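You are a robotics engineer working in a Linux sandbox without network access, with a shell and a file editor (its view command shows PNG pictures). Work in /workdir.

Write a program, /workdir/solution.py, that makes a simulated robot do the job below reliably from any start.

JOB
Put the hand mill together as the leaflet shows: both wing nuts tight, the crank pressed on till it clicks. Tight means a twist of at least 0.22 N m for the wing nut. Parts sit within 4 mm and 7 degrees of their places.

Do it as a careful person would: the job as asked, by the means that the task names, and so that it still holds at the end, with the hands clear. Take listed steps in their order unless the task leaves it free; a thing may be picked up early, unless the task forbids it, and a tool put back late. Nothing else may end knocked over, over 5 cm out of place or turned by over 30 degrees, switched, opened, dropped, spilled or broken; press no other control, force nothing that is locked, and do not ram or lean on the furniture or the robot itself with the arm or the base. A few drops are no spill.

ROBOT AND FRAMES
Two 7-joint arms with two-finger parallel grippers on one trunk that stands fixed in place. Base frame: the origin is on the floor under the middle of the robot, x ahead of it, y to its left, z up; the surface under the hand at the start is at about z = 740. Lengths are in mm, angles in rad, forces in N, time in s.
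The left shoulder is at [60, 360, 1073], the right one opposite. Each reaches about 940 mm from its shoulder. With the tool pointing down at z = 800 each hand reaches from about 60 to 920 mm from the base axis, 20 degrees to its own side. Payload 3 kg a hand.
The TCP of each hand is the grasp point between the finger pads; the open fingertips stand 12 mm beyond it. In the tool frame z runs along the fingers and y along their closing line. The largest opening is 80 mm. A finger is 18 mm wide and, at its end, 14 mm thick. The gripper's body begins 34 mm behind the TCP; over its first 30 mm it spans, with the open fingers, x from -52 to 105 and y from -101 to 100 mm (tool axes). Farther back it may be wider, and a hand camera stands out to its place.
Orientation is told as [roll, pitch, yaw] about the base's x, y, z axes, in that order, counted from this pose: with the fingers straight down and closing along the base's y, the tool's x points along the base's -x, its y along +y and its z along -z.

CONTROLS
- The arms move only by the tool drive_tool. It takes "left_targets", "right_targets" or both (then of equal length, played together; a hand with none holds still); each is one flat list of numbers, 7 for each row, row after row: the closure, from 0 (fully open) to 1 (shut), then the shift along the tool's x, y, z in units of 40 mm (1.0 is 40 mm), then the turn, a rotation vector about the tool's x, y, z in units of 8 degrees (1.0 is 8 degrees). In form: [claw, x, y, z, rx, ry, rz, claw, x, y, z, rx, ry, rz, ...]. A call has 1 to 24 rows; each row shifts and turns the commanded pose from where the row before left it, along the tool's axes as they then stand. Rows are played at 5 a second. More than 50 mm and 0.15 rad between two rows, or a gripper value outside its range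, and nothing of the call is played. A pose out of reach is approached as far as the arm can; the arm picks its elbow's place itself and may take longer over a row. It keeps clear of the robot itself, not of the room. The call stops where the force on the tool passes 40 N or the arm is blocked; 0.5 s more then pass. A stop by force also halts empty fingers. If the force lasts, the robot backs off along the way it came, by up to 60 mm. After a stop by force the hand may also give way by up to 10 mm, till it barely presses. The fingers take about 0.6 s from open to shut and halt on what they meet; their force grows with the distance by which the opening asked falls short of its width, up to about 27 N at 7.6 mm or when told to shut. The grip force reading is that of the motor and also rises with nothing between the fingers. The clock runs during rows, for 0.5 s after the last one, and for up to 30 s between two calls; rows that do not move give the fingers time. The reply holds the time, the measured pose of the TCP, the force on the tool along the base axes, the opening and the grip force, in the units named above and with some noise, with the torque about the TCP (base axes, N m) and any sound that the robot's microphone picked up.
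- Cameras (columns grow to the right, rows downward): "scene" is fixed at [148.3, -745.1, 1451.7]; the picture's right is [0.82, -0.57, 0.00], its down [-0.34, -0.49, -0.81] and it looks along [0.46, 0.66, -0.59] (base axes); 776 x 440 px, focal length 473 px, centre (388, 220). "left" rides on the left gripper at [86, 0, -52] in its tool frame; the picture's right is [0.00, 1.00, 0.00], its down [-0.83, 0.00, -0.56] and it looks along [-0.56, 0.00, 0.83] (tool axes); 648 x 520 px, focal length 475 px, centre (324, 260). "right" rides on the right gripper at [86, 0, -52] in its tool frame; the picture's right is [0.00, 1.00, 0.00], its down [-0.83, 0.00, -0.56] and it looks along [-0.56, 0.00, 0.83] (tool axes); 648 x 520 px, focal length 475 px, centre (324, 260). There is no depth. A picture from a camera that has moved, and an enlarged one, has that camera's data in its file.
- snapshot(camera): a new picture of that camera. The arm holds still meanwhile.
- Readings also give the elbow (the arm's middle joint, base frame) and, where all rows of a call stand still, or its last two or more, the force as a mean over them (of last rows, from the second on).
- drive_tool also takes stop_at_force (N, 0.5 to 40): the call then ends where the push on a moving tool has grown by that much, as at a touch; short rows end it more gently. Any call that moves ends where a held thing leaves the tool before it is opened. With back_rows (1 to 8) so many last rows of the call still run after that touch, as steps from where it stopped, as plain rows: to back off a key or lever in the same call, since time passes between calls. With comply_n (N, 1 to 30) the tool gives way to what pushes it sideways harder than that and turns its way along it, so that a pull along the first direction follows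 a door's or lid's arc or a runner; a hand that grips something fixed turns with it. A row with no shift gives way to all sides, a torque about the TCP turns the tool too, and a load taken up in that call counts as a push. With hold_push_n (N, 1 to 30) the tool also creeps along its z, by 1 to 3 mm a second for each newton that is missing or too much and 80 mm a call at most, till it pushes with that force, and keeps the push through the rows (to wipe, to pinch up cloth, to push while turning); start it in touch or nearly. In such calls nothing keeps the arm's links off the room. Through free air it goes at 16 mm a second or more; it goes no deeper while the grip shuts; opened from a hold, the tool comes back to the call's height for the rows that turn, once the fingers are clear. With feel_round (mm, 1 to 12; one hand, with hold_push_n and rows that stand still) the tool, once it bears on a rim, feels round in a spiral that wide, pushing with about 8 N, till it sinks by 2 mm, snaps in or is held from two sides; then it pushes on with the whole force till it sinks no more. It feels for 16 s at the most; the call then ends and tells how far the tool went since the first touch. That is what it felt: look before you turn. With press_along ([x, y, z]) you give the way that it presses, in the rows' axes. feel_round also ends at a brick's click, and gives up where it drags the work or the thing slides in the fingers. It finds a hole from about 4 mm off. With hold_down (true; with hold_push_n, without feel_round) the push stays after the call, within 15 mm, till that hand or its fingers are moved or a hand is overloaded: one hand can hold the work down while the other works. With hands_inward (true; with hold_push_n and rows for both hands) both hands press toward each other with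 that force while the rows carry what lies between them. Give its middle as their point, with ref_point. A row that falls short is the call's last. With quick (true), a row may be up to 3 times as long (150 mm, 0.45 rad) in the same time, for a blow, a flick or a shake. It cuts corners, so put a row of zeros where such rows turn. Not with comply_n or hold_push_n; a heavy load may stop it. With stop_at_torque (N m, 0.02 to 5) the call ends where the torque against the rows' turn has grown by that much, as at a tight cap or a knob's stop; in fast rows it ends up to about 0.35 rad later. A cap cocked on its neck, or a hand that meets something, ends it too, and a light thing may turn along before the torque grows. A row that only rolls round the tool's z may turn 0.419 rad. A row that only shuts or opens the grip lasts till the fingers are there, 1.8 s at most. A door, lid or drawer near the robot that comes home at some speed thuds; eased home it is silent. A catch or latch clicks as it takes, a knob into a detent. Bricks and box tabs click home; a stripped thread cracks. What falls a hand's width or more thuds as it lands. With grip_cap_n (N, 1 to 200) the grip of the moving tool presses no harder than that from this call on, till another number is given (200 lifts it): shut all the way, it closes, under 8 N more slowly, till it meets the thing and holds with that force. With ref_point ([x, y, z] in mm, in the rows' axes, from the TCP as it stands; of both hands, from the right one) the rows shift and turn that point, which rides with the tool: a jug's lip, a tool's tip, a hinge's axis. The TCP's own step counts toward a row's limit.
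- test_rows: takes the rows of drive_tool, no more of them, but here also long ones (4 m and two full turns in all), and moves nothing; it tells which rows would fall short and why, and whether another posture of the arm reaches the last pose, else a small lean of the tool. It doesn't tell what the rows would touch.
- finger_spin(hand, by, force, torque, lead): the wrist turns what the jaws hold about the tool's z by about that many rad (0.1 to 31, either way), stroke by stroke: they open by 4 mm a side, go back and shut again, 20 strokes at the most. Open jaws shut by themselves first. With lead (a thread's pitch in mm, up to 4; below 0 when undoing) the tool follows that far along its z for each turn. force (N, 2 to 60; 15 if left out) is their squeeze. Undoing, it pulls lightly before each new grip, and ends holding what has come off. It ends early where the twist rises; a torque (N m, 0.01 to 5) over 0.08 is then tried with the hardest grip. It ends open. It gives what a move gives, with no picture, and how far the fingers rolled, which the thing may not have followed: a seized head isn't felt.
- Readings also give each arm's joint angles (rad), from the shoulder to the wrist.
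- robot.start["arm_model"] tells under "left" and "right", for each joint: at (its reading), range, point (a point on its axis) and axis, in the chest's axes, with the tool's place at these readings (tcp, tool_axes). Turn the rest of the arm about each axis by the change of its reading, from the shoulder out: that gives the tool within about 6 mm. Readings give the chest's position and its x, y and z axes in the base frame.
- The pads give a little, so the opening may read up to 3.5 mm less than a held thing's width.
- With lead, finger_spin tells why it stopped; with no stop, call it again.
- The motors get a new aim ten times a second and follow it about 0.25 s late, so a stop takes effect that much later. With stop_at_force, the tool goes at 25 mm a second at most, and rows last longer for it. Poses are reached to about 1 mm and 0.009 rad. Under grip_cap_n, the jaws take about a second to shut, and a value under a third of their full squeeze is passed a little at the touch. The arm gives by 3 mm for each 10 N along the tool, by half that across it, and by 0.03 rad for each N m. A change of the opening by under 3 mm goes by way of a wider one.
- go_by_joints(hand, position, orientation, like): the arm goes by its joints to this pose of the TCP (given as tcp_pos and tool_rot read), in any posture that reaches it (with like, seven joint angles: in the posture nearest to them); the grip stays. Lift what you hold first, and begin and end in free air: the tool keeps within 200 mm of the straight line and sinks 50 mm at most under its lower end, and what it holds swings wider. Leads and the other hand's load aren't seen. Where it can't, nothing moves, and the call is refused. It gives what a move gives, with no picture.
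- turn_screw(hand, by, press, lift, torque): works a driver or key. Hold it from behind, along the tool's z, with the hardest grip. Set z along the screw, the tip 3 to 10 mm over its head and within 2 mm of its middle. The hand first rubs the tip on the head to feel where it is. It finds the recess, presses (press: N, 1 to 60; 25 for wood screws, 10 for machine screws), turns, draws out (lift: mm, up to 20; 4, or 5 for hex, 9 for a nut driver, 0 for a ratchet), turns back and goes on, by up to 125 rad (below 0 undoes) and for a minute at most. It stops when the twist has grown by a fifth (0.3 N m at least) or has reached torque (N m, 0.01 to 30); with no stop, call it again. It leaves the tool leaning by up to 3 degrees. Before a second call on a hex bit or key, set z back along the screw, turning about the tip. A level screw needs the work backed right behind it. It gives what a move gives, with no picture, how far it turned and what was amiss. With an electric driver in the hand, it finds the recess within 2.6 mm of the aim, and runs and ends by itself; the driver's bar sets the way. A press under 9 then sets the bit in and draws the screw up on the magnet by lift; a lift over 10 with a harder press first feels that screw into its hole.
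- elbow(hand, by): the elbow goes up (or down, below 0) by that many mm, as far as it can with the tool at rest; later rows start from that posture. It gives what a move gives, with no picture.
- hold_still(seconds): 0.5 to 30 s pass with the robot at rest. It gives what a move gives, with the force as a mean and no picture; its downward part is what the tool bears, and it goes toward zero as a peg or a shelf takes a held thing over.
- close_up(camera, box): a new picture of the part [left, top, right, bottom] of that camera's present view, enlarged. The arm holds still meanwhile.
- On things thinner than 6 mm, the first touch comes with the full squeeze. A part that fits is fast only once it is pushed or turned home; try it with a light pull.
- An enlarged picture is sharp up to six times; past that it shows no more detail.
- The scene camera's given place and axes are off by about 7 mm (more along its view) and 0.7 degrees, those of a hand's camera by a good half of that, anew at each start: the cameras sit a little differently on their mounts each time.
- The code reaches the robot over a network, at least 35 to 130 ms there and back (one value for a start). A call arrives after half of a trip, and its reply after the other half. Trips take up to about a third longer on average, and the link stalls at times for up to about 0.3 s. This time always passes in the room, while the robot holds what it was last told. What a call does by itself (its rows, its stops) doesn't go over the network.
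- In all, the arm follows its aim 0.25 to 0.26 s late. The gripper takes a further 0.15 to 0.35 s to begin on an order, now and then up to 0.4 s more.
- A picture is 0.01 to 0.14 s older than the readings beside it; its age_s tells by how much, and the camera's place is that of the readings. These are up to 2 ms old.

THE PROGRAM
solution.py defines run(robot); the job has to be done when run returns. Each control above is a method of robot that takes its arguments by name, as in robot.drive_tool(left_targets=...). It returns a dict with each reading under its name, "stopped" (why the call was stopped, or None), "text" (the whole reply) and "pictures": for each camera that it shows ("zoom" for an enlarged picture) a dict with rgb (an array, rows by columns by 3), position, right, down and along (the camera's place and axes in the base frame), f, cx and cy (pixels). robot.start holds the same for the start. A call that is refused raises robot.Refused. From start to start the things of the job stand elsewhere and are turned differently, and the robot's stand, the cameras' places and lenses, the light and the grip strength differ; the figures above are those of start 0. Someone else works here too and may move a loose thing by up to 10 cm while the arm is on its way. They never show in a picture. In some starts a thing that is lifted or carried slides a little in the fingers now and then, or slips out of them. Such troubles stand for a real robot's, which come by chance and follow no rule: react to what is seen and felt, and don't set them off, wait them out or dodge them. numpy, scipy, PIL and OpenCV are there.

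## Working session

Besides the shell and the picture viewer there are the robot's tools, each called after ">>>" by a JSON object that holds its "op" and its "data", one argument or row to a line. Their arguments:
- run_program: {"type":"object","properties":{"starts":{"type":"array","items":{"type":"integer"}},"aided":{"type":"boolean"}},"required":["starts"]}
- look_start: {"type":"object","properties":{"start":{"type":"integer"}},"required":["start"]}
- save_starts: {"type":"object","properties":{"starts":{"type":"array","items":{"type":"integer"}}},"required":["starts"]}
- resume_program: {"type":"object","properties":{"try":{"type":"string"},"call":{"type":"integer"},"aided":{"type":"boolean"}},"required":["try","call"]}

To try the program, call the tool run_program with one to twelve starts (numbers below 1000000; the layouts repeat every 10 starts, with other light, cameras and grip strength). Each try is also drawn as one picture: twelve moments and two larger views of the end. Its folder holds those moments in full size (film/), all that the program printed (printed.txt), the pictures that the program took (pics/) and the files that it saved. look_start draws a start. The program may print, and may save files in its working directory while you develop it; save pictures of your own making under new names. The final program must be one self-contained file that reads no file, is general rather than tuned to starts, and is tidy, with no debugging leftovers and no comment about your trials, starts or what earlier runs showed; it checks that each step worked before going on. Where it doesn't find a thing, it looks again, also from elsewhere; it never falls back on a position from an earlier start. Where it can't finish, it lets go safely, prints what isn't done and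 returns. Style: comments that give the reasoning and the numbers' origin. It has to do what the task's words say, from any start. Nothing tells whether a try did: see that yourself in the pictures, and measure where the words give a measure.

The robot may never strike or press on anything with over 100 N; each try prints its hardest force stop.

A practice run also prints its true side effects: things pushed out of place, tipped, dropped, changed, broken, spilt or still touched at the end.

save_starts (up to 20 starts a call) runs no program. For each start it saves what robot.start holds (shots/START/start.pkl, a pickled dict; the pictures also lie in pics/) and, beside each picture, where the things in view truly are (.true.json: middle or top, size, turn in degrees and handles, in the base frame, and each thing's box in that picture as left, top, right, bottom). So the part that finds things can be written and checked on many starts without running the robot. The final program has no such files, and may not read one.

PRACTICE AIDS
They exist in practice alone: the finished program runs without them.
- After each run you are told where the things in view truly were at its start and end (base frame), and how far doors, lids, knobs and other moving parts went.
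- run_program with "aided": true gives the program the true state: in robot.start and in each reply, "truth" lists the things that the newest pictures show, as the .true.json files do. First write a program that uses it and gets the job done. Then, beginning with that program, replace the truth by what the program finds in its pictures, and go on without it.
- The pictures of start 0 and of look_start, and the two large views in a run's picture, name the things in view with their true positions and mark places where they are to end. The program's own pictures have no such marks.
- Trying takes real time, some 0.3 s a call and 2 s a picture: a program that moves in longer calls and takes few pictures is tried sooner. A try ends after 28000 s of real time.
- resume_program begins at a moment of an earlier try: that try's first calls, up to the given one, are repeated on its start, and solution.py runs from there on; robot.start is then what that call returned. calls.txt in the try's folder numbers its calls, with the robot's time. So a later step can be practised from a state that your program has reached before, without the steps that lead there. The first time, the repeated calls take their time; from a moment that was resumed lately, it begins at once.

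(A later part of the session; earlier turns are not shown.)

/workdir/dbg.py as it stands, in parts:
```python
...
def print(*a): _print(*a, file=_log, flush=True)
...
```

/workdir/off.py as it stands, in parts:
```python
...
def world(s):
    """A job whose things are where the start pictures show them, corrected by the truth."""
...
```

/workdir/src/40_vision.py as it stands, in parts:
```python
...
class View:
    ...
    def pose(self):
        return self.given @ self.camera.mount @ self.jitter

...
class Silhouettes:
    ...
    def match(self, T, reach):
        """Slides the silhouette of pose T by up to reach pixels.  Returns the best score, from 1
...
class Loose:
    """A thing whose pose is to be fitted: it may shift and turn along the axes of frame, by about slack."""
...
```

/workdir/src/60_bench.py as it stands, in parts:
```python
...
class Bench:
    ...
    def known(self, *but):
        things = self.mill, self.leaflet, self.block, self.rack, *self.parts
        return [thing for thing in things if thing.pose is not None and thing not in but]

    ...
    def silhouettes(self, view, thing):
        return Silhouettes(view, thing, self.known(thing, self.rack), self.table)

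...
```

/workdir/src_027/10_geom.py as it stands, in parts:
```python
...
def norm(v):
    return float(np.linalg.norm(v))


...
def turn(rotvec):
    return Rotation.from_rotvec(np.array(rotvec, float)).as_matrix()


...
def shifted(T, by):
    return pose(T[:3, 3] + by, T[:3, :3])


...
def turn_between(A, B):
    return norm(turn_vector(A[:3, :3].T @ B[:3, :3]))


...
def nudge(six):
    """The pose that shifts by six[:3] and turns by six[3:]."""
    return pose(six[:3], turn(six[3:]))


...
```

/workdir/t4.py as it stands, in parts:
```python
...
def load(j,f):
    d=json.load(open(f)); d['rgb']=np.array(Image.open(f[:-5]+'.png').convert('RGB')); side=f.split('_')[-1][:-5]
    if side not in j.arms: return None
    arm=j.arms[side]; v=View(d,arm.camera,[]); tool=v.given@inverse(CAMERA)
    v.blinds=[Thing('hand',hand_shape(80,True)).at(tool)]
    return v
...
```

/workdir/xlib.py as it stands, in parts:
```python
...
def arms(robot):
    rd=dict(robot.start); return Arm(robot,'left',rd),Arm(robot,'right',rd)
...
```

View /workdir/v/m.png

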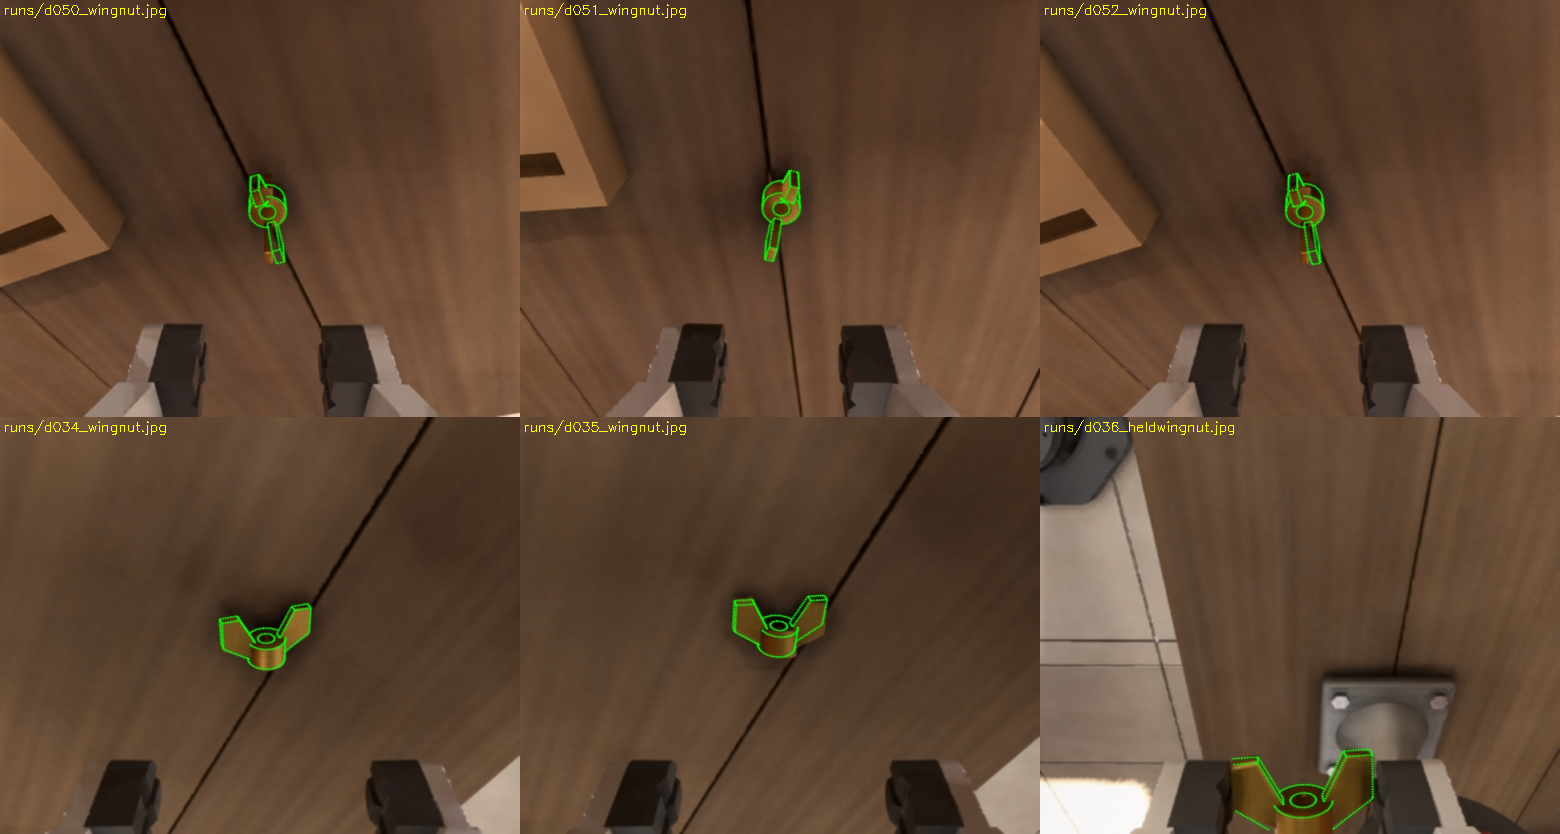

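```bash
cd /workdir && cat t6.py | head -40; ls runs/033_start103/pics | grep png | tr '\n' ' '; cat runs/033_start103/pics/000_left.json | head -30 | tr -d '\n '; grep " mill " runs/033_start103/log.txt runs/033_start110/log.txt
```

```text
exec(open('t4.py').read().split("if __name__")[0])
from multiprocessing import Pool
def one(s):
    out=[]; j=world(s%10); log=open(f'runs/028_start{s}/log.txt').read()
    j.mill.pose=pose((*MILLS[s%10],880))
    m=re.findall(r'array\(\[(.*?)\]\)',log)
    for a,t in zip(j.arms.values(),m): six=np.array(eval(t)); a.camera.mount=nudge(np.r_[six[:3],six[3:]/1e3])
    for a in j.arms.values(): load(j,f'runs/028_start{s}/pics/000_{a.side}.json').colours
    nn=0
    small=lambda f:cv2.resize(cv2.imread(f),(32,26),interpolation=cv2.INTER_AREA).astype(float)
    pics={f:small(f[:-5]+'.png') for f in glob.glob(f'runs/028_start{s}/pics/*t.json')}
    for t,name,at,tr,n in re.findall(r'\[ *(\d+) #\d+\] DROP (\D+?) (\[.*?\]) (\[.*\]) (\d+)',log):
        p=[p for p in j.parts if p.name==name][nn if name=='wing nut' else 0]; nn+=name=='wing nut'
        d=small(glob.glob(f'runs/028_start{s}/d{int(n):03d}_drop*')[0]); fs=[f for f in pics if np.abs(pics[f]-d).mean()<2]
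        p.pose=None
        if not fs: continue
        v=load(j,fs[0]); t0=time.time(); r=j.sight(v,p,(*p.rests,*p.falls),True); tr=eval(tr)
        if r:
            c=min(tr,key=lambda c:norm(vec(*c[0])-p.middle))
            out.append(f'{name:13s} {s} s{j.score:.2f} err {p.middle-c[0]} tilt {np.degrees(angle_between(p.pose[:3,1],Z)):.0f} true {c[1]} z{c[0][2]} {time.time()-t0:.1f}s')
        else: out.append(f'{name:13s} {s} s{j.score:.2f} NO {[(c,v.inside(v.project(vec(*c[0])))) for c in tr]} {time.time()-t0:.1f}s')
        cv2.imwrite(f'v/f_{name[:3]}{nn if name[0]=="w" else ""}_{s}.jpg',draw(v,[p] if r else []))
    return out
if __name__=='__main__':
    cv2.setNumThreads(1)
    for l in sorted(sum(Pool(2).map(one,range(40,52)),[])): print(l)
000_left.png 000_right.png 000_scene.png 005_right.png 009_right.png 013_right.png 016_right.png 019_right.png 027_left.png 030_left.png 034_left.png 037_left.png 057_right.png 061_right.png 067_left.png 070_left.png 074_left.png 081_left.png 099_left.png 114_left.png 136_left.png 137_zoom.png 144_left.png 145_zoom.png 166_left.png 167_zoom.png 172_left.png 186_left.png 187_zoom.png 195_left.png 196_zoom.png 214_left.png 215_zoom.png 219_left.png 232_left.png 233_zoom.png 240_left.png 241_zoom.png 248_left.png 249_zoom.png 274_left.png 275_zoom.png 279_left.png 294_left.png 295_zoom.png 302_left.png 303_zoom.png 312_left.png 313_zoom.png 315_left.png 316_zoom.png 334_left.png 335_zoom.png 340_left.png 357_left.png 363_left.png 366_left.png 369_left.png 375_left.png 398_left.png 399_zoom.png 407_left.png 408_zoom.png 583_left.png 584_zoom.png 589_left.png 592_left.png 595_left.png 598_left.png 601_left.png 604_left.png 607_left.png 610_left.png 618_left.png 621_left.png 624_left.png 642_left.png 643_zoom.png 651_left.png 652_zoom.png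 659_left.png 660_zoom.png 854_left.png 855_zoom.png 863_left.png 864_zoom.png 881_left.png 882_zoom.png 886_right.png 907_right.png 908_zoom.png 915_right.png 916_zoom.png 945_right.png 946_zoom.png 950_right.png 966_right.png 967_zoom.png 974_right.png 975_zoom.png 984_right.png 985_zoom.png {"position":[447.9,437.0,1154.6],"right":[-0.0008,1.0,-0.0015],"down":[0.8268,0.0016,0.5624],"along":[0.5624,-0.0007,-0.8268],"f":474.9,"cx":324.0,"cy":260.0,"age_s":0.103}runs/033_start103/log.txt:[   0 #0] saw mill [650.5 -52.7 833.8] s1.64  1
runs/033_start103/log.txt:[  51 #44] mill [650.5 -30.  880. ] [-1.  -1.1  0.2] e0.81 [array([-0.7,  0.9,  0.6,  2.5, -3.4, -4. ]), array([-2.2,  0.8, -4. , -3.3, -2.1,  0.4])]
runs/033_start103/log.txt:Done: the mill is put together.
runs/033_start110/log.txt:[   0 #0] saw mill [ 644.9 -155.2  837.2] s1.50  1
runs/033_start110/log.txt:[  49 #42] mill [ 649.2 -130.   880.2] [ 2.6 -0.4  1.9] e0.81 [array([-2. , -1. ,  6.6,  0.8,  5. ,  1.1]), array([ 1.2,  0.9,  1.8, -4.6, -2.8,  0.4])]
```

```bash
cd /workdir && grep -n -A8 "^def load" t4.py; cat > t15.py <<'E'
exec(open('t4.py').read().split("if __name__")[0])
from multiprocessing import Pool
small=lambda f:cv2.resize(cv2.imread(f),(32,26),interpolation=cv2.INTER_AREA).astype(float)
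def setup(d):
    s=int(d.split('start')[1]); j=world(s%10); log=open(d+'/log.txt').read()
    for a,t in zip(j.arms.values(),re.findall(r'array\(\[(.*?)\]\)',log)): six=np.array(eval(t)); a.camera.mount=nudge(np.r_[six[:3],six[3:]/1e3])
    for a in j.arms.values(): load(j,f'{d}/pics/000_{a.side}.json').colours
    pics={f:small(f[:-5]+'.png') for f in glob.glob(d+'/pics/*t.json')}
    def view(n):
        x=small(glob.glob(f'{d}/d{int(n):03d}_*')[0]); f=min(pics,key=lambda f:np.abs(pics[f]-x).mean())
        return load(j,f) if np.abs(pics[f]-x).mean()<4 else None
    return j,log,view
def rate(j,view,thing,T,slack,scales):
    found=thing.at(T); share,=fit([view],[Loose(found,pose(found.middle),slack)],scales,j.known(thing))
    return share+j.silhouettes(view,thing).match(found.pose,0)[0],found.pose
def one(d):
    j,log,view=setup(d); out=[]; rng=np.random.default_rng(1)
    for name,at,n in re.findall(r'\] saw (\D+?) \[(.*?)\] s.* (\d+)\n',log):
        at=vec(*at.split()); c=[p for p in j.parts if p.name==name and norm(p.middle-at)<7]
        if not c or name not in sys.argv[1].split(','): continue
        p=c[0]; v=view(n)
        if v is None: continue
        row=[]
        for _ in range(3):
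            T=pose(p.middle+rng.normal(0,1,3)*(1,1,.3),turn(Z*rng.normal(0,.08)))@shifted(p.pose,-p.middle)
            for sc in ((4,2.5,1.5,1,.6),(1.5,1.2,1,.8,.6)):
                s,U=rate(j,v,p,T,IN_PLACE,sc); row.append('%.2f/%3.0f/%.1f'%(s,np.degrees(turn_between(U,p.pose)),norm(p.at(U).middle-p.middle)))
            row.append('|')
        out.append(f'{name:12s} {d[5:]} {n:>3s} '+' '.join(row))
    return out
if __name__=='__main__':
    cv2.setNumThreads(1)
    for l in sorted(sum(Pool(2).map(one,sorted(glob.glob('runs/033_*'))),[])): print(l)
E
python3 t15.py "wing nut,hubbed plate"
```

```text
4:def load(j,f):
5-    d=json.load(open(f)); d['rgb']=np.array(Image.open(f[:-5]+'.png').convert('RGB')); side=f.split('_')[-1][:-5]
6-    if side not in j.arms: return None
7-    arm=j.arms[side]; v=View(d,arm.camera,[]); tool=v.given@inverse(CAMERA)
8-    v.blinds=[Thing('hand',hand_shape(80,True)).at(tool)]
9-    return v
10-if __name__=='__main__':
11-  for s in (0,4,6):
12-    j=world(s); j.view(j.arms['left'],j.robot.start['pictures']['left']).colours
hubbed plate 033_start100  16 1.48/  4/3.0 1.18/  8/0.6 | 1.70/  0/0.9 1.70/  0/0.9 | 1.70/  0/0.8 1.70/  0/0.8 |
hubbed plate 033_start102  18 1.63/  0/0.4 1.63/  0/0.4 | 1.63/  0/0.5 1.63/  0/0.5 | 1.63/  0/0.3 1.63/  0/0.3 |
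hubbed plate 033_start103  18 1.68/  1/2.9 1.71/  0/2.0 | 1.67/  1/2.8 1.67/  1/2.8 | 1.68/  1/2.9 1.72/  0/2.0 |
hubbed plate 033_start104  21 1.68/  2/2.2 1.67/  2/2.2 | 1.73/  0/1.3 1.73/  0/1.3 | 1.74/  0/1.2 1.73/  0/1.2 |
hubbed plate 033_start105  16 1.72/  0/0.9 1.11/  5/4.4 | 1.71/  0/0.9 1.73/  0/1.1 | 1.72/  0/0.9 1.73/  0/0.9 |
hubbed plate 033_start106  18 1.76/  0/1.4 1.75/  0/1.4 | 1.76/  0/1.4 1.76/  0/1.5 | 1.76/  0/1.4 1.76/  0/1.4 |
hubbed plate 033_start107  21 1.67/  1/0.7 1.67/  1/0.7 | 1.42/  4/2.5 1.67/  1/0.7 | 1.67/  1/0.8 1.66/  1/0.8 |
hubbed plate 033_start108  16 1.65/  2/2.2 1.18/  7/1.4 | 1.73/  0/1.4 1.73/  0/1.4 | 1.65/  2/2.2 1.73/  0/1.3 |
hubbed plate 033_start110  16 1.44/  4/3.4 1.20/  9/1.4 | 1.69/  0/1.3 1.70/  0/1.2 | 1.69/  0/1.2 1.70/  0/1.2 |
wing nut     033_start100  30 1.66/  0/1.3 1.66/  0/1.3 | 1.66/  0/1.4 1.66/  0/1.4 | 1.66/  0/1.0 1.66/  0/1.0 |
wing nut     033_start100  37 1.64/  1/0.4 1.64/  1/0.5 | 1.64/  1/0.3 1.64/  0/0.4 | 1.64/  1/0.6 1.64/  1/0.6 |
wing nut     033_start101   2 1.63/  1/0.5 1.63/  1/0.5 | 1.63/  1/0.6 1.63/  1/0.6 | 1.63/  1/0.5 1.63/  1/0.5 |
wing nut     033_start102   2 1.74/  1/0.6 1.74/  1/0.6 | 1.74/  1/0.8 1.74/  1/0.8 | 1.74/  1/0.7 1.74/  1/0.7 |
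wing nut     033_start102  32 1.75/  1/0.9 1.75/  1/0.9 | 1.73/  0/0.5 1.73/  1/0.5 | 1.74/  1/0.5 1.74/  1/0.5 |
wing nut     033_start103   2 1.76/  1/0.6 1.76/  1/0.6 | 1.77/  1/0.9 1.76/  1/0.8 | 1.76/  1/0.8 1.76/  1/0.7 |
wing nut     033_start103  50 1.29/ 15/1.6 1.69/  1/1.3 | 1.28/ 15/1.8 1.69/  1/1.3 | 1.29/ 16/1.3 1.70/  1/1.1 |
wing nut     033_start103  51 1.69/  0/1.1 1.69/  0/1.1 | 1.69/  0/1.1 1.69/  0/1.1 | 1.69/  0/1.0 1.70/  0/1.0 |
wing nut     033_start103  52 1.30/ 14/1.4 1.69/  0/1.4 | 1.30/ 15/1.5 1.69/  0/1.4 | 1.31/ 15/1.4 1.69/  0/1.4 |
wing nut     033_start103  53 1.69/  0/1.5 1.69/  0/1.5 | 1.69/  0/1.5 1.69/  0/1.5 | 1.69/  0/1.7 1.69/  0/1.6 |
wing nut     033_start103  54 1.30/ 16/0.6 1.71/  1/0.6 | 1.30/ 16/0.7 1.71/  1/0.6 | 1.30/ 16/0.8 1.72/  1/0.9 |
wing nut     033_start103  55 1.71/  0/0.9 1.71/  0/0.9 | 1.71/  0/0.9 1.70/  0/0.9 | 1.71/  0/1.0 1.70/  0/1.0 |
wing nut     033_start103  56 1.32/ 15/1.7 1.71/  1/1.7 | 1.32/ 15/1.6 1.71/  1/1.7 | 1.32/ 15/1.7 1.71/  1/1.7 |
wing nut     033_start103  57 1.67/  0/1.0 1.67/  0/1.0 | 1.67/  0/1.0 1.67/  0/1.0 | 1.66/  0/1.0 1.67/  0/1.0 |
wing nut     033_start103  58 1.29/ 15/1.3 1.50/  6/1.7 | 1.29/ 15/1.2 1.49/  6/1.7 | 1.28/ 16/1.2 1.68/  1/1.1 |
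wing nut     033_start103  59 1.68/  0/1.3 1.68/  0/1.3 | 1.67/  0/1.4 1.68/  0/1.5 | 1.68/  0/1.3 1.68/  0/1.3 |
wing nut     033_start103  60 1.69/  0/1.1 1.69/  0/1.1 | 1.69/  0/1.1 1.69/  0/1.2 | 1.69/  0/1.1 1.69/  0/1.1 |
wing nut     033_start104  35 1.53/  5/0.5 1.69/  1/0.9 | 1.52/  5/0.6 1.69/  1/0.9 | 1.65/  0/0.7 1.69/  0/0.7 |
wing nut     033_start104  42 1.69/  0/1.8 1.69/  0/1.8 | 1.68/  0/1.5 1.68/  0/1.5 | 1.69/  0/1.7 1.69/  0/1.7 |
wing nut     033_start105  30 1.55/  0/0.4 1.55/  0/0.4 | 1.55/  0/0.5 1.55/  0/0.5 | 1.55/  0/0.3 1.55/  0/0.3 |
wing nut     033_start105  37 1.59/  0/0.4 1.60/  0/0.4 | 1.60/  0/0.3 1.60/  0/0.3 | 1.60/  0/0.2 1.60/  0/0.2 |
wing nut     033_start106  45 1.59/  1/0.4 1.59/  1/0.4 | 1.60/  1/0.5 1.59/  1/0.5 | 1.59/  1/0.4 1.60/  1/0.4 |
wing nut     033_start106  52 1.57/  1/0.8 1.43/  5/0.6 | 1.57/  1/0.9 1.57/  1/0.9 | 1.57/  1/0.8 1.57/  1/0.8 |
wing nut     033_start107   2 1.75/  0/0.7 1.75/  0/0.7 | 1.76/  0/0.7 1.75/  0/0.7 | 1.75/  1/0.7 1.75/  0/0.7 |
wing nut     033_start107  46 1.67/  0/0.7 1.67/  0/0.7 | 1.67/  0/0.8 1.67/  0/0.8 | 1.67/  0/0.5 1.67/  0/0.5 |
wing nut     033_start108  30 1.64/  1/1.0 1.64/  1/1.0 | 1.64/  1/1.2 1.64/  1/1.2 | 1.64/  1/0.9 1.64/  1/0.9 |
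wing nut     033_start108  37 1.71/  1/0.5 1.71/  1/0.5 | 1.71/  1/0.2 1.71/  1/0.2 | 1.71/  1/0.2 1.71/  1/0.2 |
wing nut     033_start109   2 1.59/  1/0.8 1.58/  1/0.8 | 1.59/  1/0.9 1.58/  1/0.9 | 1.58/  1/0.8 1.58/  1/0.8 |
wing nut     033_start110  30 1.68/  0/1.7 1.68/  0/1.7 | 1.68/  0/1.7 1.68/  0/1.8 | 1.68/  0/1.5 1.68/  0/1.5 |
wing nut     033_start111   2 1.66/  0/0.2 1.66/  1/0.3 | 1.66/  1/0.8 1.66/  1/0.8 | 1.67/  1/0.6 1.67/  1/0.6 |
```

```bash
cd /workdir && sed -n 256,263p runs/033_start110/calls.txt; cat > solution.py <<'E'
import numpy as np
def run(robot):
    s=robot.start
    def show(r):
        p=robot.close_up(camera='left',box=[216,340,432,520])
        t=[t for t in p.get('truth',[]) if 'nut' in t['name']]
        t=min(t,key=lambda t:np.linalg.norm(np.subtract(t['centre'],r['left_tcp_pos']))) if t else None
        print(r['time_s'],r['left_opening'],r['left_grasp_force'],r['stopped'] if 'stopped' in r else '',t and (np.subtract(t['centre'],r['left_tcp_pos']).round(1).tolist(),t['tilt'],t['yaw']))
    show(s)
    for i in range(12):
        r=robot.drive_tool(left_targets=[1,0.6*(-1)**(i//3),0,-0.1*(i<3),0,0,0]*2); show(r)
        if r['left_opening']<2: break
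E
```

```text
256 300.3 s drive_tool
257 301.1 s drive_tool
258 301.9 s drive_tool
259 303.1 s drive_tool
260 303.9 s drive_tool
261 304.0 s test_rows
262 307.4 s drive_tool
263 309.0 s drive_tool
```

>>> {"op": "resume_program", "data": {
  "try": "033_start110",
  "call": 260,
  "aided": true
}}

```text
start 110: the program ran to its end; ended at 307 s after 7 calls; force stops 0; side effects: none; picture: runs/035_start110/film.png
truly, at the start (base frame, mm): mill auger middle [566.0, 243.0, 758.0], turned -13.0 degrees; eared grinding plate middle [910.0, 178.0, 787.0], turned 0.0 degrees; hubbed grinding plate middle [910.0, 253.0, 786.0], turned 121.0 degrees; mill bridge middle [684.0, 26.0, 750.0], turned 73.0 degrees; mill hopper middle [820.0, -364.0, 782.0], turned 80.0 degrees; wing nut middle [842.0, 361.0, 751.0], turned -107.0 degrees; wing nut middle [671.0, 304.0, 751.0], turned -131.0 degrees; mill crank middle [660.0, -440.0, 752.0], turned 153.0 degrees
truly, at the end (base frame, mm): mill auger middle [650.0, -179.0, 879.0], turned 178.0 degrees; eared grinding plate middle [650.0, -126.0, 879.0], turned 105.0 degrees; hubbed grinding plate middle [650.0, -109.0, 878.0], turned 180.0 degrees; mill bridge middle [650.0, -102.0, 879.0], turned 90.0 degrees; wing nut middle [842.0, 361.0, 751.0], turned -107.0 degrees; wing nut middle [585.0, 201.0, 751.0], turned -131.0 degrees; mill crank middle [660.0, -440.0, 752.0], turned 153.0 degrees
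303.9 14.2 24.5 None ([-0.8, -1.0, -3.3], 0, -131.0)
305.0 14.2 24.8 None ([-0.3, -1.2, -2.9], 0, -131.0)
306.0 14.2 24.7 None ([-0.4, -1.0, -3.1], 0, -131.0)
307.3 0.0 16.3 None ([6.3, 6.3, -31.1], 0, -131.0)
```

```bash
cd /workdir && ls && wc -l src/*.py && cat mk.sh && cat ed.py && cat src/10_geom.py src/20_shape.py
```

```text
c1.py
dbg.py
dev.py
e1.py
e2.py
e3.py
ed.py
f1.py
f2.py
f3.py
f4.py
f5.py
f6.py
f7.py
fitdev.py
kin.py
lib0.py
log.txt
m.jpg
mk.sh
mont.py
off.py
old_shape.py
pics
quick.py
runs
shots
sl.py
slips.py
solution.py
src
src_027
start0
t1.py
t10.py
t11.py
t12.py
t13.py
t14.py
t15.py
t2.py
t3.py
t4.py
t5.py
t6.py
t7.py
t8.py
t9.py
tv.py
v
verbose.py
x.py
xlib.py
  100 src/10_geom.py
  133 src/20_shape.py
  119 src/25_parts.py
  176 src/27_grips.py
  128 src/30_arm.py
  270 src/40_vision.py
   75 src/50_room.py
  357 src/60_bench.py
  289 src/70_job.py
 1647 total
cd /workdir; if [ "$1" = final ]; then cat src/*.py > solution.py; else cat src/*.py dbg.py $1 > solution.py; fi; python3 -c "exec(open('solution.py').read())"
def sub(f,a,b):
    s=open(f).read(); assert s.count(a)==1,(f,a,s.count(a)); open(f,'w').write(s.replace(a,b))
def between(f,a,b,new):
    s=open(f).read(); i=s.index(a); j=s.index(b,i) if b else len(s); open(f,'w').write(s[:i]+new+s[j:])
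G,A,V,R,B,J,P='src/27_grips.py','src/30_arm.py','src/40_vision.py','src/50_room.py','src/60_bench.py','src/70_job.py','src/25_parts.py'
import contextlib
import copy
import functools
import itertools
import re

import cv2
import numpy as np
from scipy.spatial import cKDTree
from scipy.spatial.transform import Rotation

# ----------------------------------------------------------------------------
# Geometry.  Millimetres and radians; a pose is a 4 x 4 matrix.
# ----------------------------------------------------------------------------
X, Y, Z = np.eye(3)
ORIGIN = np.zeros(3)
FINGERS_DOWN = np.diag([-1.0, 1.0, -1.0])  # the tool's axes at roll, pitch, yaw 0


def vec(*numbers):
    return np.array(numbers, float)


def norm(v):
    return float(np.linalg.norm(v))


def unit(v):
    v = np.asarray(v, float)
    return v / np.maximum(np.linalg.norm(v, axis=-1, keepdims=True), 1e-12)


def turn(rotvec):
    return Rotation.from_rotvec(np.array(rotvec, float)).as_matrix()


def turn_vector(matrix):
    return Rotation.from_matrix(matrix).as_rotvec()


def pose(place=ORIGIN, axes=np.eye(3)):
    T = np.eye(4)
    T[:3, :3], T[:3, 3] = axes, place
    return T


def squared_up(T):
    """T without the rounding errors that pile up in its axes."""
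    return pose(T[:3, 3], turn(turn_vector(T[:3, :3])))


def inverse(T):
    return pose(-T[:3, :3].T @ T[:3, 3], T[:3, :3].T)


def apply(T, points):
    return np.asarray(points, float) @ T[:3, :3].T + T[:3, 3]


def shifted(T, by):
    return pose(T[:3, 3] + by, T[:3, :3])


def backed(tool, by):
    """The tool drawn back along its fingers."""
    return shifted(tool, -by * tool[:3, 2])


def rolled(T, angle):
    """T turned about its own y, which is the axis of the mill and of every part."""
    return T @ pose(ORIGIN, turn(Y * angle))


def distance(A, B):
    return norm(A[:3, 3] - B[:3, 3])


def turn_between(A, B):
    return norm(turn_vector(A[:3, :3].T @ B[:3, :3]))


def angle_between(a, b):
    return float(np.arctan2(norm(np.cross(a, b)), np.dot(a, b)))


def nudge(six):
    """The pose that shifts by six[:3] and turns by six[3:]."""
    return pose(six[:3], turn(six[3:]))


def axes_from(z, x):
    """Right-handed axes with this z and with x as near to the given one as can be."""
    z = unit(z)
    x = unit(np.asarray(x, float) - z * np.dot(x, z))
    return np.column_stack([x, np.cross(z, x), z])


def wrap(angle, period=2 * np.pi):
    return (angle + period / 2) % period - period / 2


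# ----------------------------------------------------------------------------
# Shapes: turned solids and slabs, with the edges that they show to a camera.
# ----------------------------------------------------------------------------
def circle(origin, frame, radius, height, count):
    angle = np.arange(count) * 2 * np.pi / count
    return origin + np.column_stack([radius * np.cos(angle), radius * np.sin(angle), 0 * angle + height]) @ frame.T


class Shape:
    def __init__(self, colour="grey"):
        self.cones, self.rings, self.slabs, self.lines = [], [], [], []
        self.lumps = []  # (colour, corners) of convex pieces, for silhouettes
        self.skin = np.zeros((0, 3))  # points on the surface, for clearances
        self.colour = colour

    def paint(self, colour):
        """Sets the colour of the pieces that are added next."""
        self.colour = colour
        return self

    def middle(self):
        return (self.skin.min(0) + self.skin.max(0)) / 2

    def size(self):
        return 2 * np.linalg.norm(self.skin - self.middle, axis=1).max()

    def cover(self, points):
        """Adds skin points; of those that share a 5 mm cell, one is enough."""
        points = np.vstack([self.skin, points])
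        self.skin = points[np.unique(np.round(points / 5), axis=0, return_index=True)[1]]

    def turned(self, origin, axis, profile, edges=True):
        """Adds a solid of revolution; profile: (radius, height), anticlockwise round the material."""
        origin, axis, profile = vec(*origin), vec(*axis), np.array(profile, float)
        frame = axes_from(axis, X if abs(axis[0]) < 0.9 else Y)
        steps = np.diff(profile, axis=0)
        normals = unit(np.column_stack([steps[:, 1], -steps[:, 0]]))
        for a, b, normal in zip(profile, profile[1:], normals):
            self.cones.append((origin, frame, a, b, normal, edges))
            if normal[0] > 0:
                self.lumps.append((self.colour, np.vstack([circle(origin, frame, *end, 16) for end in (a, b)])))
            self.cover(np.vstack([circle(origin, frame, r, h, int(r) + 6)
                                  for r, h in np.linspace(a, b, int(norm(b - a) / 6) + 2)]))
        closed = np.allclose(profile[0], profile[-1])
        for i in range(0 if closed else 1, len(normals)):
            # A bend of under 30 degrees shows no crease.
            if edges and profile[i, 0] > 0 and normals[i - 1] @ normals[i] < 0.87:
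                self.rings.append((origin, frame, profile[i], unit(normals[i - 1] + normals[i])))
        return self

    def rod(self, origin, axis, radius, start, end, bore=0.0, edges=True):
        profile = [(bore, start), (radius, start), (radius, end), (bore, end)]
        return self.turned(origin, axis, profile + profile[:1] if bore else profile, edges)

    def slab(self, corners, thickness, edges=True):
        """Adds a convex polygon, given by its corners, drawn out to both sides."""
        corners = np.array(corners, float)
        sides = np.roll(corners, -1, axis=0) - corners
        face = unit(np.cross(sides[0], sides[1]))
        outs, half = unit(np.cross(sides, face)), face * thickness / 2
        normals = np.vstack([outs, face, -face])
        spots = np.vstack([corners, corners[0] + half, corners[0] - half])
        self.slabs.append((normals, (normals * spots).sum(1)))
        self.lumps.append((self.colour, np.vstack([corners - half, corners + half])))
        step = max(5, np.abs(sides).max() / 20)
        rim = np.vstack([np.linspace(c, c + s, int(norm(s) / step) + 2) for c, s in zip(corners, sides)])
        inward = np.linspace(rim, corners.mean(0), int(np.abs(sides).max() / step / 2) + 1).reshape(-1, 3)
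        self.cover(np.vstack([inward - half, inward + half]))
        for i, corner in enumerate(corners if edges else ()):
            self.lines.append((corner - half, corner + half, unit(outs[i - 1] + outs[i])))
            for s in (-1, 1):
                self.lines.append((corner + s * half, corner + sides[i] + s * half, unit(outs[i] + s * face)))
        return self

    def box(self, low, high, edges=True):
        (x0, y0, z0), (x1, y1, z1) = low, high
        z = (z0 + z1) / 2
        return self.slab([(x0, y0, z), (x1, y0, z), (x1, y1, z), (x0, y1, z)], abs(z1 - z0), edges)

    def outline(self, eye, spacing):
        """Points on the creases and on the outlines seen from eye: place, tangent, outward way."""
        parts, lines = [], list(self.lines)
        for origin, frame, (r, h), out in self.rings:
            radial = circle(np.zeros(3), frame, 1, 0, max(12, int(2 * np.pi * r / spacing)))
            parts.append((origin + r * radial + h * frame[:, 2], np.cross(frame[:, 2], radial),
                          out[0] * radial + out[1] * frame[:, 2]))
        for origin, frame, a, b, normal, edges in self.cones:
            if not edges or normal[0] < 0.3:
                continue
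            e = (eye - origin) @ frame
            grazing = (a[0] - normal[1] * (e[2] - a[1]) / normal[0]) / max(np.hypot(*e[:2]), 1e-6)
            for side in (-1, 1) if abs(grazing) < 1 else ():
                angle = np.arctan2(e[1], e[0]) + side * np.arccos(grazing)
                radial = frame @ vec(np.cos(angle), np.sin(angle), 0)
                lines.append((*(origin + r * radial + h * frame[:, 2] for r, h in (a, b)),
                              normal[0] * radial + normal[1] * frame[:, 2]))
        for a, b, out in lines:
            count = int(norm(b - a) / spacing)
            if count:
                share = (np.arange(count)[:, None] + 0.5) / count
                parts.append((a + share * (b - a), np.tile(unit(b - a), (count, 1)),
                              np.tile(out, (count, 1))))
        return [np.vstack(column) for column in zip(*parts)]

    def hides(self, points, eye):
        """Which of the points have some of this shape between them and the eye."""
        hidden = np.zeros(len(points), bool)
        rays = eye - points
        with np.errstate(all="ignore"):
            for origin, frame, a, b, _, _ in self.cones:
                p, d = (points - origin) @ frame, rays @ frame
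                if abs(a[1] - b[1]) < 1e-6:
                    t = (a[1] - p[:, 2]) / d[:, 2]
                    r = np.hypot(p[:, 0] + t * d[:, 0], p[:, 1] + t * d[:, 1])
                    hidden |= (t > 0) & (t < 1) & ((r - a[0]) * (r - b[0]) <= 0)
                    continue
                slope = (b[0] - a[0]) / (b[1] - a[1])
                r, dr = a[0] + slope * (p[:, 2] - a[1]), slope * d[:, 2]
                qa = d[:, 0] ** 2 + d[:, 1] ** 2 - dr ** 2
                qb = p[:, 0] * d[:, 0] + p[:, 1] * d[:, 1] - r * dr
                root = np.sqrt(qb ** 2 - qa * (p[:, 0] ** 2 + p[:, 1] ** 2 - r ** 2))
                for t in ((-qb - root) / qa, (-qb + root) / qa):
                    h = p[:, 2] + t * d[:, 2]
                    hidden |= (t > 0) & (t < 1) & ((h - a[1]) * (h - b[1]) <= 0)
            for normals, offsets in self.slabs:
                rate = rays @ normals.T
                t = (offsets - points @ normals.T) / rate
                enter, leave = np.where(rate < 0, t, -np.inf).max(1), np.where(rate >= 0, t, np.inf).min(1)
                hidden |= (enter < leave) & (leave > 0) & (enter < 1)
        return hidden
```

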